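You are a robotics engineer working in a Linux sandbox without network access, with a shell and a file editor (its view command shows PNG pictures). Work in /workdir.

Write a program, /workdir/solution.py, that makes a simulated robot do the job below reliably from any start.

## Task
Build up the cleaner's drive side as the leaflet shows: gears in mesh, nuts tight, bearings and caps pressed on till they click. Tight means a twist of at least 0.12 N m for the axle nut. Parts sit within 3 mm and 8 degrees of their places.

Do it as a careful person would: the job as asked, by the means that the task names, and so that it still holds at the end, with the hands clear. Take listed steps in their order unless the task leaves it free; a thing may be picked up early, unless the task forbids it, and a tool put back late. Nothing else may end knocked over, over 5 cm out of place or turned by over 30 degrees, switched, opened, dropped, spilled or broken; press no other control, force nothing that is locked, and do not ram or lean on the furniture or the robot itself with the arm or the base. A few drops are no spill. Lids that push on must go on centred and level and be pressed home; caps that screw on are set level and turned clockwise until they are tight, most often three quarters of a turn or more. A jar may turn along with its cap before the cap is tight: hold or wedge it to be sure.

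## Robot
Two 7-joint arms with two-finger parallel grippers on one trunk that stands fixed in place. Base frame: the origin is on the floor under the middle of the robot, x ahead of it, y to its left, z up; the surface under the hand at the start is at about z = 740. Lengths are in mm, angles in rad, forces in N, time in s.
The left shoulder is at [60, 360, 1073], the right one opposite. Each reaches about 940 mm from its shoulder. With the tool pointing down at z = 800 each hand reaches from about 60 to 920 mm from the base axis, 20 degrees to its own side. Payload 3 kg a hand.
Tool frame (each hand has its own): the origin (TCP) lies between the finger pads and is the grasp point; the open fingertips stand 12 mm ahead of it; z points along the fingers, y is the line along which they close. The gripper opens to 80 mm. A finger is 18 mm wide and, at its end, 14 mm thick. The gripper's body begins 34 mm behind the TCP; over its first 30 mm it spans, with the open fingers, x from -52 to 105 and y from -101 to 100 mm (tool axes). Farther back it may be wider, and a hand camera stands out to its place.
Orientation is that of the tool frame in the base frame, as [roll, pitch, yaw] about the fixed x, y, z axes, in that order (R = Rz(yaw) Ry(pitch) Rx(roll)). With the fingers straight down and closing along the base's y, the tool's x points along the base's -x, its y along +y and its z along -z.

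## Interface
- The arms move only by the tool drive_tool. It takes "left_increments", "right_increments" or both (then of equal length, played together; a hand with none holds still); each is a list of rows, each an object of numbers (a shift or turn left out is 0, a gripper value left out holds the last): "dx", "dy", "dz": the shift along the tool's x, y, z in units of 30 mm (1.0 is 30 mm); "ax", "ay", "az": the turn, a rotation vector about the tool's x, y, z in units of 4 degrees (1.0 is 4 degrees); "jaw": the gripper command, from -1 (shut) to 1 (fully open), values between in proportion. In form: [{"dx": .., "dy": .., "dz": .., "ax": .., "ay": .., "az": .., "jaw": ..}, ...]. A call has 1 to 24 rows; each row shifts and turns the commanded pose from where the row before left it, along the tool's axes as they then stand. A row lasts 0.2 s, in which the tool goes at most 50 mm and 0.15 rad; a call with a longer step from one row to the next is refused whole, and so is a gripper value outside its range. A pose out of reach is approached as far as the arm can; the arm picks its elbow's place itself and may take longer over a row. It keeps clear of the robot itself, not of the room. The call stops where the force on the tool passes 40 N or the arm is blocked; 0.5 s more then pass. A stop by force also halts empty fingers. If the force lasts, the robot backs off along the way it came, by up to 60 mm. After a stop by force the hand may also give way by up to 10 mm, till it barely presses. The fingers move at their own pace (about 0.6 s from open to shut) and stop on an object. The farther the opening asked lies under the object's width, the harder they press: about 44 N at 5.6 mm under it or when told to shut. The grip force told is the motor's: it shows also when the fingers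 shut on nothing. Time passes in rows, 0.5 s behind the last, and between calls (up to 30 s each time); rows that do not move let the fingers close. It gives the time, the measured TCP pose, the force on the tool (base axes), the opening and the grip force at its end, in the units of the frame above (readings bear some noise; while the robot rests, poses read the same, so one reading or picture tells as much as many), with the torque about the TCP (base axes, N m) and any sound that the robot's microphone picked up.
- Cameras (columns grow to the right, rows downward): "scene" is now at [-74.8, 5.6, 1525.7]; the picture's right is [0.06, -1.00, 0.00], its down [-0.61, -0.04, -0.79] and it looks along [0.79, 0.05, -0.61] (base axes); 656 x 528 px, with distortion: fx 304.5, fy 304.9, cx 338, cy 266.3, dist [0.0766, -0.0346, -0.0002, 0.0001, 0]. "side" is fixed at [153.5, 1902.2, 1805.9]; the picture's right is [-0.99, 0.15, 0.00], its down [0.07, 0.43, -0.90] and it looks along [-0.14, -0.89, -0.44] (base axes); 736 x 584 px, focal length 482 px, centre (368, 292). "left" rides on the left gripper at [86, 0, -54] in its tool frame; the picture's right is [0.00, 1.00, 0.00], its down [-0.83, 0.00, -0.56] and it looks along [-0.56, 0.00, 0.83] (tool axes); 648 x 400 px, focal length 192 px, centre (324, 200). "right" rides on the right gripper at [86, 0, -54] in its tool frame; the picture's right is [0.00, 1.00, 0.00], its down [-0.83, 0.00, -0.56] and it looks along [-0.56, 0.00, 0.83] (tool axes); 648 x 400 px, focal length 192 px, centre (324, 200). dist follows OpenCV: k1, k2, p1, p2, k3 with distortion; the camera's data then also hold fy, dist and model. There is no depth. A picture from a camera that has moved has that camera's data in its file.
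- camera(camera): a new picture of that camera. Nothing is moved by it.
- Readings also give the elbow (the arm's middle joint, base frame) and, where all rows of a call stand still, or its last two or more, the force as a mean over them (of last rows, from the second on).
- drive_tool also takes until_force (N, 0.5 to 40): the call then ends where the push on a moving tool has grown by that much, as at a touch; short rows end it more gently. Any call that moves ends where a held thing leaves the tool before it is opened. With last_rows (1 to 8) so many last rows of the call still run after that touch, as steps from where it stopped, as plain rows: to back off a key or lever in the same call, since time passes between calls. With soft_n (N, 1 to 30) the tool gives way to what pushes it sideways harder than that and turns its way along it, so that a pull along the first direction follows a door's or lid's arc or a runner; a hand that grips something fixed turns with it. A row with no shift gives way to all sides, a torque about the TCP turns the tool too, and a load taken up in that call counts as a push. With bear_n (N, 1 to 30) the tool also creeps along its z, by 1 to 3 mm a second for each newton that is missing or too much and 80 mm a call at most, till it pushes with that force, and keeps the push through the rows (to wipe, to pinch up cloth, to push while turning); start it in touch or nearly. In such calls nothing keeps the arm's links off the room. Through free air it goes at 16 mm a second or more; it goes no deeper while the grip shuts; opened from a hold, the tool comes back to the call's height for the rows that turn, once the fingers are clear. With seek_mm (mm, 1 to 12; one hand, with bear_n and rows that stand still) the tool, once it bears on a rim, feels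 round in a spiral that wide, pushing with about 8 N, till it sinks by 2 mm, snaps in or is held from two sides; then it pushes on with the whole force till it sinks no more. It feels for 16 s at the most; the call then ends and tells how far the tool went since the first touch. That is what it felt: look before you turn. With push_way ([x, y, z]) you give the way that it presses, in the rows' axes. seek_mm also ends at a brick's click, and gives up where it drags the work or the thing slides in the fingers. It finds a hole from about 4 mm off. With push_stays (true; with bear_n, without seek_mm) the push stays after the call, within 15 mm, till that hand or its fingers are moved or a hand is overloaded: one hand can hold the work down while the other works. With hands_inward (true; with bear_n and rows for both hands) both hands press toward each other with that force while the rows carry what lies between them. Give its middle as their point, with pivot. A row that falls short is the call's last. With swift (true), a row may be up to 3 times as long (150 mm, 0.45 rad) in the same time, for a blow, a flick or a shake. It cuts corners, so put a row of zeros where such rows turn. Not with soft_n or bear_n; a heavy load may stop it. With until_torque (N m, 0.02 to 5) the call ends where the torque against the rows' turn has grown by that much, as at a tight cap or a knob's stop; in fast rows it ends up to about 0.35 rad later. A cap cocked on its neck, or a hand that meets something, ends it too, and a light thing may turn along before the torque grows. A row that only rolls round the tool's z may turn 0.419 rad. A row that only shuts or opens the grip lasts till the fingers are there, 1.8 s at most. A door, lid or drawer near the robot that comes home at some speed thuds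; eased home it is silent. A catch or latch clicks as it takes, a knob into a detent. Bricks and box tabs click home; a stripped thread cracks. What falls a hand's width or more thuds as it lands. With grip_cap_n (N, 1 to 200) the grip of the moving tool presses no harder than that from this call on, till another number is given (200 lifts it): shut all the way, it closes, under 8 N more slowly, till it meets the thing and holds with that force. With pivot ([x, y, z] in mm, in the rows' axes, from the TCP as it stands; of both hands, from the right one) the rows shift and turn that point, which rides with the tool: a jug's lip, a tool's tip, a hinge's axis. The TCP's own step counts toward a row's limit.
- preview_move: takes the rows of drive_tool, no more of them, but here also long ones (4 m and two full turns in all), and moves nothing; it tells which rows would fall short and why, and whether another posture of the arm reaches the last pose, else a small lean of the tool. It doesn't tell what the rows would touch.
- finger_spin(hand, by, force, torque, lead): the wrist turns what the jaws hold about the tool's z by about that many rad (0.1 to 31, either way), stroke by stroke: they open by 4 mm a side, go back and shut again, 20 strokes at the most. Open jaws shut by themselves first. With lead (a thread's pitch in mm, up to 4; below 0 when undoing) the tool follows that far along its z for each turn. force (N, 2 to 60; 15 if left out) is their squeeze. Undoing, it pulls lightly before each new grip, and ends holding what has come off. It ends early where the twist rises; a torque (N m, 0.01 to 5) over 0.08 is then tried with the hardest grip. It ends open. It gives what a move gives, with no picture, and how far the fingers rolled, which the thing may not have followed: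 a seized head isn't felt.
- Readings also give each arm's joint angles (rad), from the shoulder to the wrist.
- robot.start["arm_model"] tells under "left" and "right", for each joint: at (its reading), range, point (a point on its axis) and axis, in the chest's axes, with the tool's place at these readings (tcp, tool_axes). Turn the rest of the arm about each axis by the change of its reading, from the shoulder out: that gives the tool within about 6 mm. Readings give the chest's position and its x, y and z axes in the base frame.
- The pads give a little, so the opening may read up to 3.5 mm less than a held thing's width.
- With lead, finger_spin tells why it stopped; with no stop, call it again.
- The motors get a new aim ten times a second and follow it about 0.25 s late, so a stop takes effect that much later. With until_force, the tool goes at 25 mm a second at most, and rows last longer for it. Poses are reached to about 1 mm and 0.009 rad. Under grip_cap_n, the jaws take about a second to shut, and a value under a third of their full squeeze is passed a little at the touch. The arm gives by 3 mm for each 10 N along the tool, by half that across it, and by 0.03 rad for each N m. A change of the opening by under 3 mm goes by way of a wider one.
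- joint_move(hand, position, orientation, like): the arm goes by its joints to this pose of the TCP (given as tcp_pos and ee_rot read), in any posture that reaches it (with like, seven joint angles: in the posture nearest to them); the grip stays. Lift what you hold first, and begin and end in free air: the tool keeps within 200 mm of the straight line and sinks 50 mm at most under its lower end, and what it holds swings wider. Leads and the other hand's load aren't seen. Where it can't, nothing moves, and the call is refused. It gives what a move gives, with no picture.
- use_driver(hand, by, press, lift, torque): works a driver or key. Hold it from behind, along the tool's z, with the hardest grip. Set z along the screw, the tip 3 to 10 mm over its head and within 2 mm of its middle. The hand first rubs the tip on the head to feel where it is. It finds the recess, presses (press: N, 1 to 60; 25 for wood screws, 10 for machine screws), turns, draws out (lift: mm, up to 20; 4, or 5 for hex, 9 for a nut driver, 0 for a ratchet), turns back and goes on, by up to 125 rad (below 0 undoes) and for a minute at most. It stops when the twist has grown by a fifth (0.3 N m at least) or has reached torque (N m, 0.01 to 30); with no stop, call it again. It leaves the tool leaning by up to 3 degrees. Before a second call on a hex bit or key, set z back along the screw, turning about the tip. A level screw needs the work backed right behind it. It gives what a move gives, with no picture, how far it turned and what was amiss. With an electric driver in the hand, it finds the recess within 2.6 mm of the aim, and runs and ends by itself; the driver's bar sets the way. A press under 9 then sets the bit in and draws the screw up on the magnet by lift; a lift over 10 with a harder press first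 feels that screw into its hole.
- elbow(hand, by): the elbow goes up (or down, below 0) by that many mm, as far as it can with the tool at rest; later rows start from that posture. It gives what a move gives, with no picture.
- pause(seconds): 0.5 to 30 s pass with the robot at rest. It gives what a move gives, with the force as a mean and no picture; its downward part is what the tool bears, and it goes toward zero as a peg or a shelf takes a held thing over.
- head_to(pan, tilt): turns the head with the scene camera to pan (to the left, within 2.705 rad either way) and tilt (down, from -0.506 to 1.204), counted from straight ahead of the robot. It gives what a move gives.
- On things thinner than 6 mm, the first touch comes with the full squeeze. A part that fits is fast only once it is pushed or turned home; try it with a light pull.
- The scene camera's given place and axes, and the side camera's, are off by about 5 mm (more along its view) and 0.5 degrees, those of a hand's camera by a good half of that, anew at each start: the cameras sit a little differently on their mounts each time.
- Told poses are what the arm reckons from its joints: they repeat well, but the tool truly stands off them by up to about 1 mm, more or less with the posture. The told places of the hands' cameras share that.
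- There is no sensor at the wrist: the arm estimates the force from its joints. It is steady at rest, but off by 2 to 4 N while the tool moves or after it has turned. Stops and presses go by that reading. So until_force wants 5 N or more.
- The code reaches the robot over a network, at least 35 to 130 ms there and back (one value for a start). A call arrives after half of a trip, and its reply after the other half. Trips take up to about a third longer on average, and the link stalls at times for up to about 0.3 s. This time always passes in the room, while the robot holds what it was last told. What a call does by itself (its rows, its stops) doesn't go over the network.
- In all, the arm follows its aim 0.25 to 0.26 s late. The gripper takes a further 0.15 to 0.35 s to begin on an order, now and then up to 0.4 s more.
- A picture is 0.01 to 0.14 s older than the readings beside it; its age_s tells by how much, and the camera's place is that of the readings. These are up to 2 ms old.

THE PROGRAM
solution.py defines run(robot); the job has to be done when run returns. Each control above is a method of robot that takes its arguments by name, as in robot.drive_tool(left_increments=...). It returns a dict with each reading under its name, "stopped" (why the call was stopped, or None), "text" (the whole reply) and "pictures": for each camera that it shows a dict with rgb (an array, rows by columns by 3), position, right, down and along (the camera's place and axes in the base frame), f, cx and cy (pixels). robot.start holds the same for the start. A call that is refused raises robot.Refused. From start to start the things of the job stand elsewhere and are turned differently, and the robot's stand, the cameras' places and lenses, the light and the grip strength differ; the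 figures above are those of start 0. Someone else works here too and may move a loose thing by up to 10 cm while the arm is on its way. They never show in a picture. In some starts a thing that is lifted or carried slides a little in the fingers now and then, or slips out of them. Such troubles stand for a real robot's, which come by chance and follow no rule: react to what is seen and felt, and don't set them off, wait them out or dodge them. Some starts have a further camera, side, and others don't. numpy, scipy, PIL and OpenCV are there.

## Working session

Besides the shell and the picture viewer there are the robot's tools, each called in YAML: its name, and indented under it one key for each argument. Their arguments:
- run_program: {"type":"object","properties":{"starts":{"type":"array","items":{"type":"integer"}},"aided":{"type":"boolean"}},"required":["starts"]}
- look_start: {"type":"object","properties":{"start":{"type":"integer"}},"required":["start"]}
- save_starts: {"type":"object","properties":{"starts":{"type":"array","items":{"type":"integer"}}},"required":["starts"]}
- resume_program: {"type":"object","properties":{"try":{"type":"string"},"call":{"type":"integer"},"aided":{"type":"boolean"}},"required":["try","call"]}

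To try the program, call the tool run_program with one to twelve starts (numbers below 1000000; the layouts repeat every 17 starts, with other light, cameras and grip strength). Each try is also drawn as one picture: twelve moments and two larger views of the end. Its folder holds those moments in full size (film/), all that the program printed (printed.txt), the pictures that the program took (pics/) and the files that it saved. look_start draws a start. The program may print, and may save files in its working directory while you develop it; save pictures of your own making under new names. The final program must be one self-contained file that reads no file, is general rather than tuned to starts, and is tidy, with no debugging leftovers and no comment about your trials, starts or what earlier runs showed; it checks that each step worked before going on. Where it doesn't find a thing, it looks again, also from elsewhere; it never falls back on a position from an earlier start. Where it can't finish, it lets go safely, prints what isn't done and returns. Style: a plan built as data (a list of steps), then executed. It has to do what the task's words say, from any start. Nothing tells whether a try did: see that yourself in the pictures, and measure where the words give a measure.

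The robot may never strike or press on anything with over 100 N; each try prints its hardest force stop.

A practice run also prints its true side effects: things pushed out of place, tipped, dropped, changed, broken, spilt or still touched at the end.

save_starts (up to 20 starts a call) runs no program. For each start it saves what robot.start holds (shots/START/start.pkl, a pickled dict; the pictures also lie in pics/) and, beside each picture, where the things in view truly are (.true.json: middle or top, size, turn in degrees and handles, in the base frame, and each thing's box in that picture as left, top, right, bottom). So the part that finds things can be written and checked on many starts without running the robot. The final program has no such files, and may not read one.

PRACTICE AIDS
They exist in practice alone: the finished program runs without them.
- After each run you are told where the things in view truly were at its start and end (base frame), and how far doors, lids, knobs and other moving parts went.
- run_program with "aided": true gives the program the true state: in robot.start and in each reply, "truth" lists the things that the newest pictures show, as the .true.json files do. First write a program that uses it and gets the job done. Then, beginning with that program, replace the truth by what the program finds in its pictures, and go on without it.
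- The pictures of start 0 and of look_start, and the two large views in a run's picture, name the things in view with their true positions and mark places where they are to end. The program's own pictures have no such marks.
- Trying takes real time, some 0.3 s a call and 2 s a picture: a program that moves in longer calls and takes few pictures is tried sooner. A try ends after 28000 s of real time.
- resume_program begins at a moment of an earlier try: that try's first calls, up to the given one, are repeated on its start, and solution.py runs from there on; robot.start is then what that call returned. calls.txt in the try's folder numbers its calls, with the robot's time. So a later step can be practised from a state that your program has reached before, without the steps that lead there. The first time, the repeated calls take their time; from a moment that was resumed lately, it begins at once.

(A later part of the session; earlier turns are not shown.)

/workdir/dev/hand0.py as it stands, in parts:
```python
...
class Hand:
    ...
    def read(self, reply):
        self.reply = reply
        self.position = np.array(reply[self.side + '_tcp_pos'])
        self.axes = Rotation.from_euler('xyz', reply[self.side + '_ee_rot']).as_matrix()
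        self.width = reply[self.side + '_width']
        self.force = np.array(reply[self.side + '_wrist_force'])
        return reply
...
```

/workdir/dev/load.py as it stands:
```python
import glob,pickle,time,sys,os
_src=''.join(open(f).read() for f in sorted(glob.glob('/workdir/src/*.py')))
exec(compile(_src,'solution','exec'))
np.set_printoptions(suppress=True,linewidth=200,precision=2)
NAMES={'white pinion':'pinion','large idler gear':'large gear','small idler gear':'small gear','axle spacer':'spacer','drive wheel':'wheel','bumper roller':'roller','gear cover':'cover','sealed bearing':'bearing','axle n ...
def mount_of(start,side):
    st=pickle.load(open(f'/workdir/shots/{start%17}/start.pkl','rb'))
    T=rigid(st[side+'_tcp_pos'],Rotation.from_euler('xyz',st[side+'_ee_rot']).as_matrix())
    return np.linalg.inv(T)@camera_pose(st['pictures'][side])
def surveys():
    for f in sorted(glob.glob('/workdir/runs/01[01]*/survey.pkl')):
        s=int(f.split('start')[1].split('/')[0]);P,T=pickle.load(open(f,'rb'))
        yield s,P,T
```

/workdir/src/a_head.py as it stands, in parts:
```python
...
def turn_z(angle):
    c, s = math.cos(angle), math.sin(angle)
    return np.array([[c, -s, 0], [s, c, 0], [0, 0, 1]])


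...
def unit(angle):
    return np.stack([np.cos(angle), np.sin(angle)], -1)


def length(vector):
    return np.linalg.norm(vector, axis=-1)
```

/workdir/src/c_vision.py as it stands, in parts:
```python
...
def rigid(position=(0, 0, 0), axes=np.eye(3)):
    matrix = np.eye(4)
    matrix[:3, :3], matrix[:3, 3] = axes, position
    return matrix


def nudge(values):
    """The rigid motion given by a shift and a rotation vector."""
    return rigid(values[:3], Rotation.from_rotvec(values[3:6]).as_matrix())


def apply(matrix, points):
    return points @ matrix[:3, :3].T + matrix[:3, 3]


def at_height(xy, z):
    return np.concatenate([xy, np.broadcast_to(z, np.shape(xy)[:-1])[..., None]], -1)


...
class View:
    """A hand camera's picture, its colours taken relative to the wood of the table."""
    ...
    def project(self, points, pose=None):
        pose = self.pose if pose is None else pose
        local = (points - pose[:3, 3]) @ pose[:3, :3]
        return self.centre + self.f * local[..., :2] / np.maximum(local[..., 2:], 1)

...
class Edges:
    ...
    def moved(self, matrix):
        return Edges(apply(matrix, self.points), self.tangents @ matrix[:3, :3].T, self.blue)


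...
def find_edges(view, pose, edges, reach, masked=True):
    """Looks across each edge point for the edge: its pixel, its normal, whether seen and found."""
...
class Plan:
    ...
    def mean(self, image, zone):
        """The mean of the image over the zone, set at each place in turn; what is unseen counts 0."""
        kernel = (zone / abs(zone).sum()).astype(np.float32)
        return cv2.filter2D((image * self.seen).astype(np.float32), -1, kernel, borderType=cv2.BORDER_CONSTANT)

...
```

View /workdir/pics/a.png

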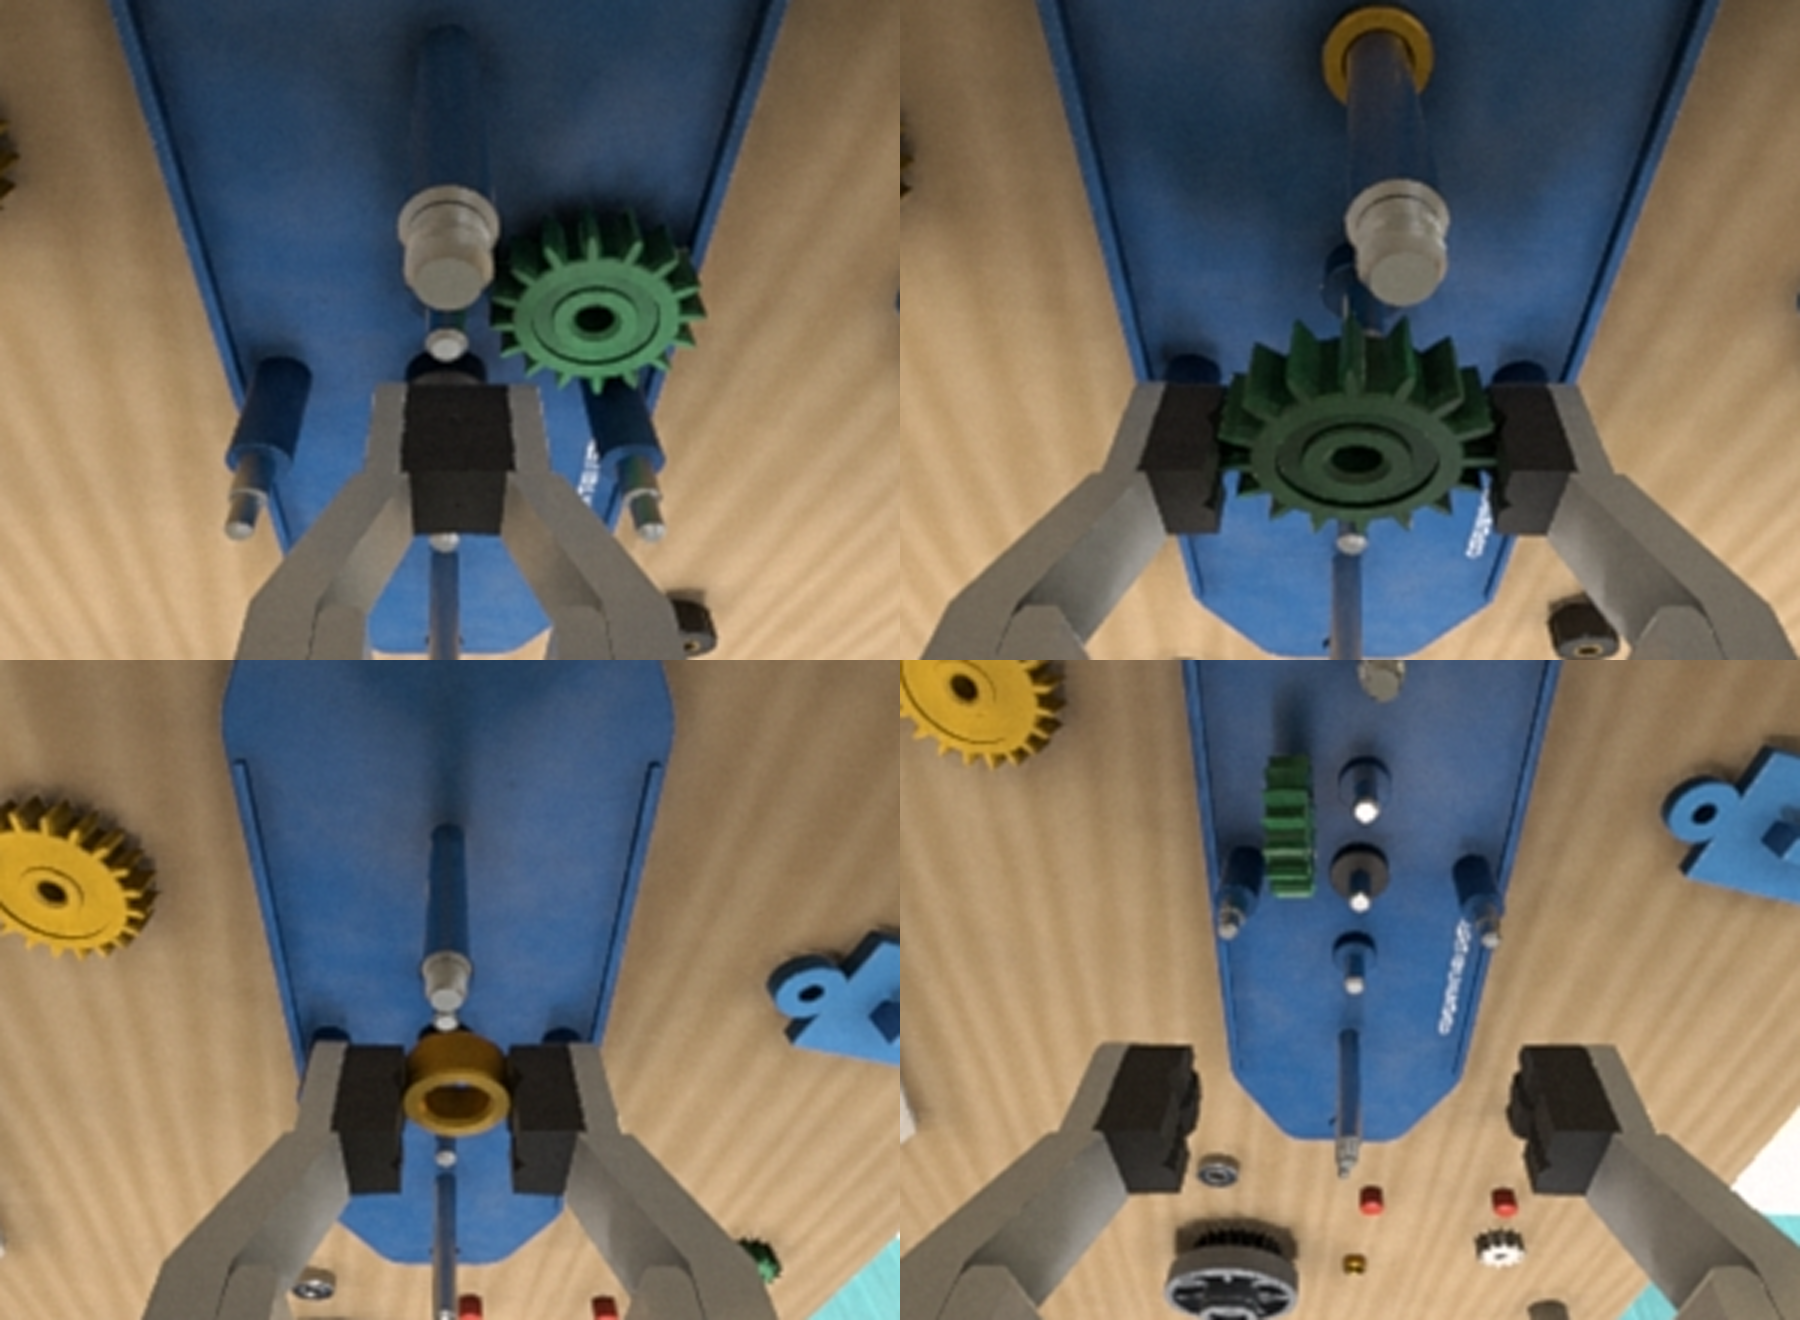

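```bash
cd /workdir
python - <<'E'
import pickle,cv2,numpy as np
P=pickle.load(open('runs/006_start0/close.pkl','rb'))
print(list(P))
Q=pickle.load(open('runs/005_start0/close.pkl','rb'));print(list(Q))
ks=[k for k in P if k[0]=='f']
ims=[P[k]['rgb'] for k in ks[:12]]
cv2.imwrite('pics/a.png',np.vstack([np.hstack(ims[i:i+3]) for i in range(0,12,3)])[...,::-1])
E
```

```text
['pinion_top', 'roller2_top', 'f0', 'f1', 'f2', 'f3', 'f4', 'f5', 'f6', 'f7', 'f8', 'f9', 'f10', 'f11', 'f12', 'f13', 'f14', 'f15', 'f16', 'f17', 'f18', 'f19', 'f20']
['frame_top0', 'frame_top1', 'frame_top2', 'frame_top3', 'frame_side0', 'frame_side1', 'frame_side2', 'frame_side3', 'wheel_top', 'wheel_side', 'roller_top', 'roller_side', 'cover_top', 'cover_side', 'nut_top', 'nut_side', 'bearing_top', 'bearing_side', 'spacer_top', 'spacer_side', 'cap_top', 'cap_side', 'green_top', 'green_side']
```

View /workdir/pics/a.png

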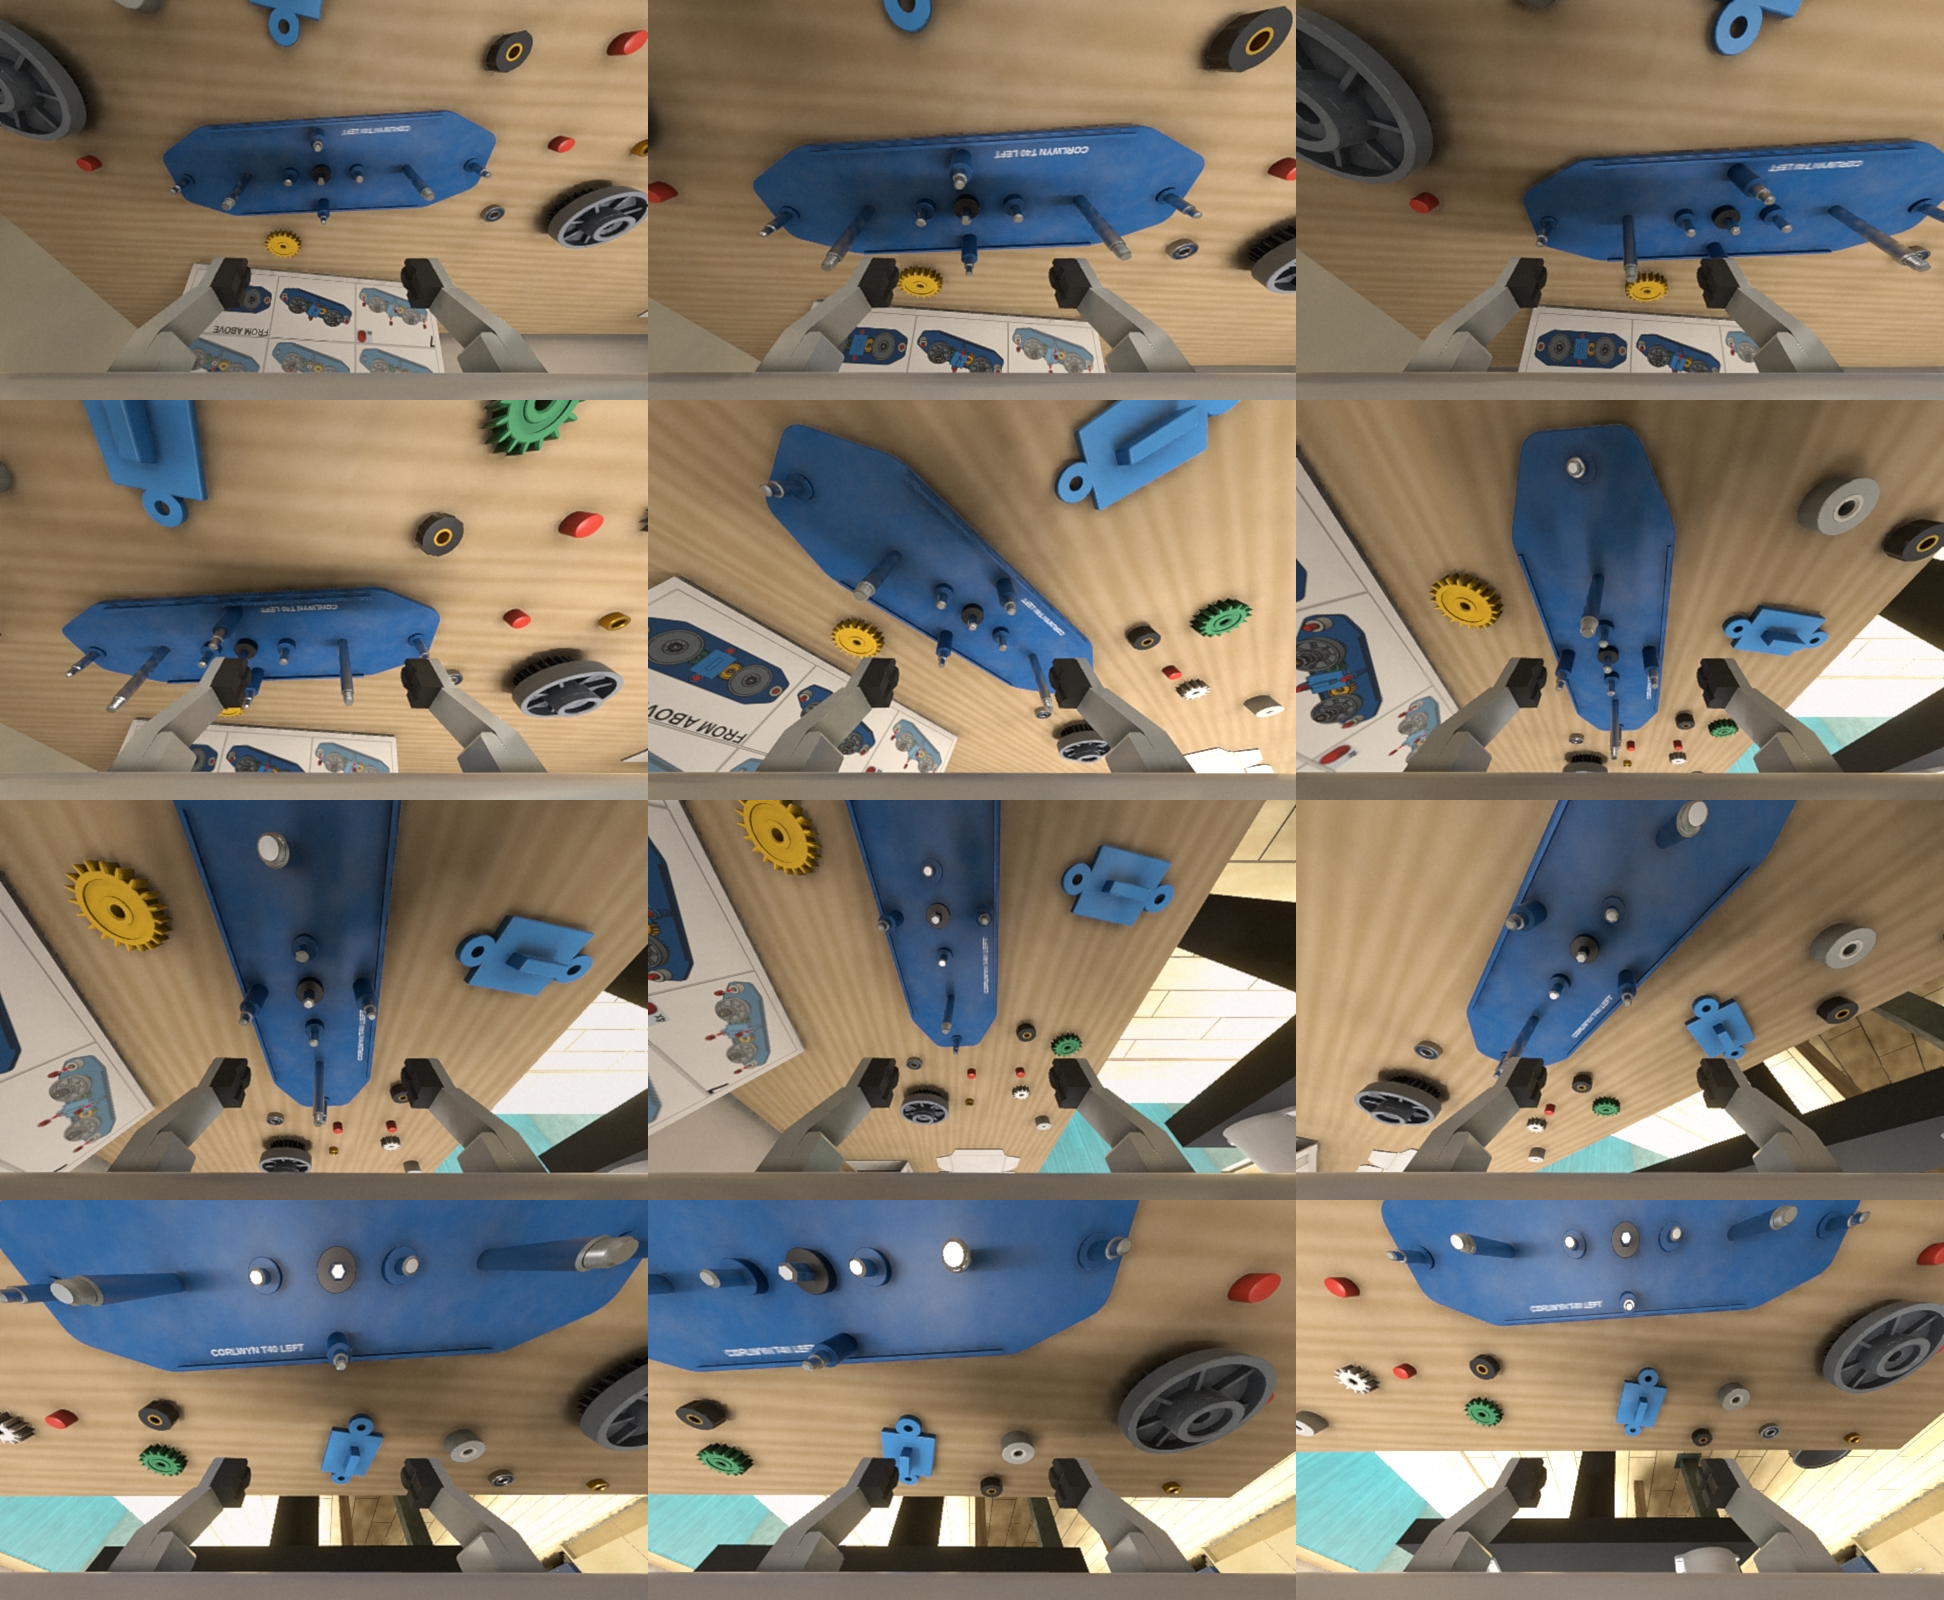

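```bash
cd /workdir; cat > dev/ba2.py <<'E'
exec(open('/workdir/dev/load.py').read())
P=pickle.load(open('runs/006_start0/close.pkl','rb')); P={k:v for k,v in P.items() if k[0]=='f'}
P.update({k:v for k,v in pickle.load(open('runs/005_start0/close.pkl','rb')).items() if k.startswith('frame_top')})
M=mount_of(0,'right')
V=[View(p,M,np.zeros(6),80) for p in P.values()]
off=float(sys.argv[1]) if len(sys.argv)>1 else 0
for v in V: v.centre=v.centre+off
G=dict(t0=(-1.1,3),t1=(.5,3),t2=(2.8,3),q0=(0,.01),q1=(0,.01),q2=(0,.01),x=(781,3),y=(-103,3),z=(738.3,3),yaw=(-1.5067,.01),
 L=(180.7,1),W=(57.7,1),Lc=(125,1),Wc=(29.8,1),foot=(3,2),top=(11,.01),inset=(2,2),
 a1=(91,1),a2=(-91,1),r1=(163,1),r2=(-163,1),g0=(5,1),g1=(40.5,1),g2=(-35.5,1),pu=(5,1),pv=(42,1),
 ra=(5,.5),rr=(4,.5),rg=(4,.5),rp=(7,.5),rb=(9,.5),rm=(11,.5),hb=(19,1),ta=(3.3,.5),ha=(72,.3),tg=(3,.5),hg=(34,.3),tr=(2.2,.5),hr=(40,1),hp=(52,1),hs=(36,1))
K=list(G)
def sides(c,r,z0,z1,eye):
    d=eye[:2]-c;D=length(d);a=math.atan2(d[1],d[0]);b=math.acos(min(r/D,1));zs=np.arange(z0,z1,3)
    return Edges(np.array([[*(c+r*unit(a+s*b)),z] for s in(1,-1) for z in zs]),np.array([[0,0,-s] for s in(1,-1) for z in zs],float))
G0={k:v[0] for k,v in G.items()}
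def shape(g,eye):
    def poly(g):
        L,W,Lc,Wc=g['L'],g['W'],g['Lc'],g['Wc'];return np.array([(L,-Wc),(L,Wc),(Lc,W),(-Lc,W),(-L,Wc),(-L,-Wc),(-Lc,-W),(Lc,-W)])
    p=poly(g);p0=poly(G0);out={'near':[[],[]],'far':[[],[]],'rib':[[],[]]}
    for i,n in enumerate((12,14,60,14,12,14,60,14)):
        a,b=p[i],p[(i+1)%8];l=length(b-a);t=(b-a)/l;nn=np.array([t[1],-t[0]])
        a0=p0[i];t0=p0[(i+1)%8]-a0;d=(eye[:2]-a0)@np.array([t0[1],-t0[0]])/length(t0)
        k,z,ins=('near',g['foot'],0) if d>0 else ('rib',15,g['inset']) if n==60 and -d/eye[2]>0.6 else ('far',g['top'],0)
        for s in np.linspace(10/l,1-10/l,n): out[k][0].append([*(a+(b-a)*s-ins*nn),z]);out[k][1].append([*t,0])
    E={k:Edges(np.array(a),np.array(b),True) for k,(a,b) in out.items() if a}
    def rg(r,z,c):
        a=np.arange(12)*math.pi/6;return Edges(at_height(c+r*unit(a),z),at_height(unit(a+math.pi/2),0))
    def add(k,e): E[k]=e if k not in E else Edges(np.vstack([E[k].points,e.points]),np.vstack([E[k].tangents,e.tangents]))
    def cyl(k,c,r,z0,z1):
        add(k,sides(np.array(c),r,z0,z1,eye))
    for k in('a1','a2'): cyl('axle',(g[k],0),g['ra'],14,60); add('atop',rg(g['ta'],g['ha'],(g[k],0)))
    for k in('r1','r2'): cyl('roll',(g[k],0),g['rr'],15,30); add('rtop',rg(g['tr'],g['hr'],(g[k],0)))
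    for k in('g1','g2'): cyl('pin',(g[k],0),g['rg'],21,31); add('gtop',rg(g['tg'],g['hg'],(g[k],0))); add('boss',rg(g['rb'],g['hb'],(g[k],0)))
    add('mboss',rg(g['rm'],g['hb'],(g['g0'],0)))
    for s in(1,-1): cyl('post',(g['pu'],s*g['pv']),g['rp'],13,34); add('ptop',rg(g['tr'],g['hp'],(g['pu'],s*g['pv']))); add('psh',rg(g['rp'],g['hs'],(g['pu'],s*g['pv'])))
    return E
eyes=[apply(np.linalg.inv(rigid([781,-103,738.3],turn_z(-1.5067))),(v.told@nudge([-1.1,.5,2.8,0,0,0]))[:3,3]) for v in V]
def model(x,named=False):
    g=dict(zip(K,x));F=rigid([g['x'],g['y'],g['z']],turn_z(g['yaw']));o=[]
    for v,eye in zip(V,eyes):
        pose=v.told@nudge(x[:6])
        o+=[(v,pose,e.moved(F),k if named else True) for k,e in shape(g,eye).items()]
    return o
x,err,ag=fit(model,[v[0] for v in G.values()],[v[1] for v in G.values()],(4,2.5,2))
print(ag,{k:(round(float(a),3),round(float(b),2)) for k,a,b in zip(K,x,err)})
from collections import defaultdict
S=defaultdict(list)
for v,pose,e,k in model(x,True):
    m=find_edges(v,pose,e,2);r=((v.project(e.points,pose)-m[0])*m[1]).sum(1);S[k]+=list(np.where(m[3],r,9)[m[2]])
for k,r in S.items():
    r=np.array(r);print(k,len(r),'found',(r<9).mean().round(2),'med',np.median(r[r<9]).round(2),'mad',np.median(abs(r[r<9])).round(2),'<.8',(abs(r)<.8).mean().round(2))
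E
time python dev/ba2.py 0; python dev/ba2.py 0.5 | head -1
```

```text
0.8117460945224442 {'t0': (-1.486, 0.04), 't1': (-0.119, 0.06), 't2': (3.167, 0.06), 'q0': (0.001, 0.0), 'q1': (0.001, 0.0), 'q2': (-0.002, 0.0), 'x': (781.279, 0.01), 'y': (-103.034, 0.04), 'z': (737.876, 0.09), 'yaw': (-1.508, 0.0), 'L': (180.621, 0.07), 'W': (57.46, 0.03), 'Lc': (125.243, 0.15), 'Wc': (29.734, 0.08), 'foot': (4.715, 0.14), 'top': (10.999, 0.01), 'inset': (2.258, 0.06), 'a1': (90.631, 0.05), 'a2': (-91.196, 0.06), 'r1': (162.852, 0.08), 'r2': (-163.18, 0.1), 'g0': (4.743, 0.08), 'g1': (40.239, 0.06), 'g2': (-35.594, 0.06), 'pu': (4.824, 0.05), 'pv': (41.978, 0.03), 'ra': (4.886, 0.02), 'rr': (4.044, 0.04), 'rg': (3.866, 0.04), 'rp': (7.201, 0.02), 'rb': (8.939, 0.04), 'rm': (10.946, 0.05), 'hb': (18.962, 0.08), 'ta': (3.147, 0.03), 'ha': (72.563, 0.07), 'tg': (4.007, 0.04), 'hg': (33.203, 0.08), 'tr': (2.95, 0.03), 'hr': (38.949, 0.08), 'hp': (50.887, 0.08), 'hs': (35.969, 0.09)}
near 1000 found 0.97 med 0.25 mad 0.45 <.8 0.71
far 2154 found 0.95 med -0.01 mad 0.17 <.8 0.92
rib 827 found 0.92 med -0.03 mad 0.17 <.8 0.9
axle 1391 found 0.99 med -0.06 mad 0.24 <.8 0.9
atop 447 found 0.99 med -0.04 mad 0.43 <.8 0.7
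roll 361 found 0.97 med -0.04 mad 0.26 <.8 0.83
rtop 377 found 0.99 med 0.05 mad 0.35 <.8 0.74
pin 384 found 0.98 med -0.17 mad 0.45 <.8 0.66
gtop 576 found 0.99 med 0.03 mad 0.34 <.8 0.76
boss 581 found 0.94 med 0.01 mad 0.37 <.8 0.74
mboss 296 found 0.98 med 0.01 mad 0.32 <.8 0.8
post 639 found 0.99 med -0.16 mad 0.32 <.8 0.8
ptop 538 found 1.0 med 0.03 mad 0.39 <.8 0.72
psh 544 found 0.98 med -0.19 mad 0.45 <.8 0.72
0.8130563798219584 {'t0': (-1.124, 0.04), 't1': (-0.088, 0.06), 't2': (3.227, 0.06), 'q0': (-0.001, 0.0), 'q1': (0.001, 0.0), 'q2': (-0.002, 0.0), 'x': (781.241, 0.01), 'y': (-103.082, 0.05), 'z': (737.936, 0.09), 'yaw': (-1.508, 0.0), 'L': (180.366, 0.07), 'W': (57.376, 0.03), 'Lc': (125.053, 0.17), 'Wc': (29.621, 0.09), 'foot': (4.369, 0.13), 'top': (10.998, 0.01), 'inset': (2.376, 0.06), 'a1': (90.51, 0.06), 'a2': (-91.299, 0.06), 'r1': (162.757, 0.09), 'r2': (-163.308, 0.1), 'g0': (4.677, 0.08), 'g1': (40.138, 0.06), 'g2': (-35.611, 0.06), 'pu': (4.788, 0.05), 'pv': (41.957, 0.03), 'ra': (4.869, 0.02), 'rr': (4.045, 0.04), 'rg': (3.864, 0.04), 'rp': (7.199, 0.02), 'rb': (8.923, 0.04), 'rm': (10.946, 0.05), 'hb': (18.75, 0.08), 'ta': (3.086, 0.03), 'ha': (72.514, 0.07), 'tg': (2.914, 0.03), 'hg': (34.467, 0.08), 'tr': (2.915, 0.03), 'hr': (38.742, 0.09), 'hp': (50.735, 0.08), 'hs': (35.788, 0.09)}
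real	0m14.784s
user	0m14.769s
sys	0m0.359s
```

```bash
cd /workdir; cat > dev/r1.py <<'E'
exec(open('/workdir/dev/load.py').read())
def stretch(D,z,th):
    al=np.array([math.sin(th),0,-math.cos(th)]);sp=np.array([D,0,z-1073.3])-207*al
    return math.hypot(sp@al,length(np.cross(sp,al))-88)
for s in range(17):
    T={}
    for f in glob.glob(f'shots/{s}/pics/*.true.json'):
        import json
        for t in json.load(open(f))['things']: T[(t['name'],tuple(t['centre']))]=t
    o=[]
    for t in T.values():
        n=NAMES[t['name']];c=t['centre']
        if n=='frame': print(s,'frame',c[:2],t['yaw'],end=' | ');continue
        D=math.hypot(c[0]-60,abs(c[1])-360)
        if D>779:
            z=740+KINDS[n].grip_low+15
            ths=np.radians(np.arange(0,60,1));S=np.array([stretch(D,z,th) for th in ths])
            o.append(f"{n}({c[0]:.0f},{c[1]:.0f}) D{D:.0f} "+(f"th{np.argmax(S<=700)}" if S.min()<=700 else f"MIN {S.min():.0f}@{S.argmin()}"))
    print('; '.join(o))
E
python dev/r1.py
```

```text
0 frame [783.0, -103.0] -86.0 | large gear(906,-167) D868 th42; wheel(840,237) D790 th2; bearing(847,125) D821 th14
1 frame [770.0, -35.0] -90.0 | large gear(895,-90) D878 MIN 708@47; wheel(943,253) D889 MIN 709@49; roller(888,108) D865 th38
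2 frame [783.0, -32.0] -92.0 | small gear(894,84) D878 MIN 709@47; wheel(927,300) D869 th34
3 frame [760.0, -103.0] -92.0 | spacer(893,-191) D850 th27; bearing(884,-122) D858 th32; nut(883,254) D830 th17
4 frame [841.0, -68.0] -93.0 | nut(887,-447) D832 th18
5 frame [856.0, 12.0] 86.0 | wheel(844,-418) D786 th1
6 frame [770.0, 15.0] -90.0 | wheel(927,-347) D867 th33; bearing(860,165) D823 th15; nut(866,256) D813 th11
7 frame [802.0, -29.0] -92.0 | 
8 frame [774.0, 55.0] -89.0 | wheel(912,428) D855 th26; roller(854,-324) D795 th5; cover(895,-84) D879 MIN 707@48
9 frame [799.0, 14.0] -94.0 | wheel(877,-278) D821 th12
10 frame [773.0, 57.0] -91.0 | bearing(895,161) D858 th32; nut(892,339) D832 th18
11 frame [735.0, -28.0] 174.0 | pinion(931,216) D883 MIN 713@47; spacer(814,-161) D780 th1; nut(811,119) D789 th3
12 frame [823.0, -41.0] 82.0 | pinion(830,202) D786 th2
13 frame [770.0, 15.0] -90.0 | pinion(879,-81) D865 th38; wheel(955,360) D895 MIN 714@49
14 frame [764.0, -41.0] -90.0 | pinion(863,-30) D868 th43; bearing(893,127) D865 th38; bearing(886,-217) D838 th21; nut(883,-152) D849 th26
15 frame [795.0, -82.0] -90.0 | wheel(944,253) D890 MIN 710@49; spacer(901,-121) D874 MIN 705@47; wheel(872,-370) D812 th9
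16 frame [770.0, 65.0] -90.0 | cover(902,155) D867 th37; bearing(885,465) D832 th18; bearing(865,-78) D853 th29
```

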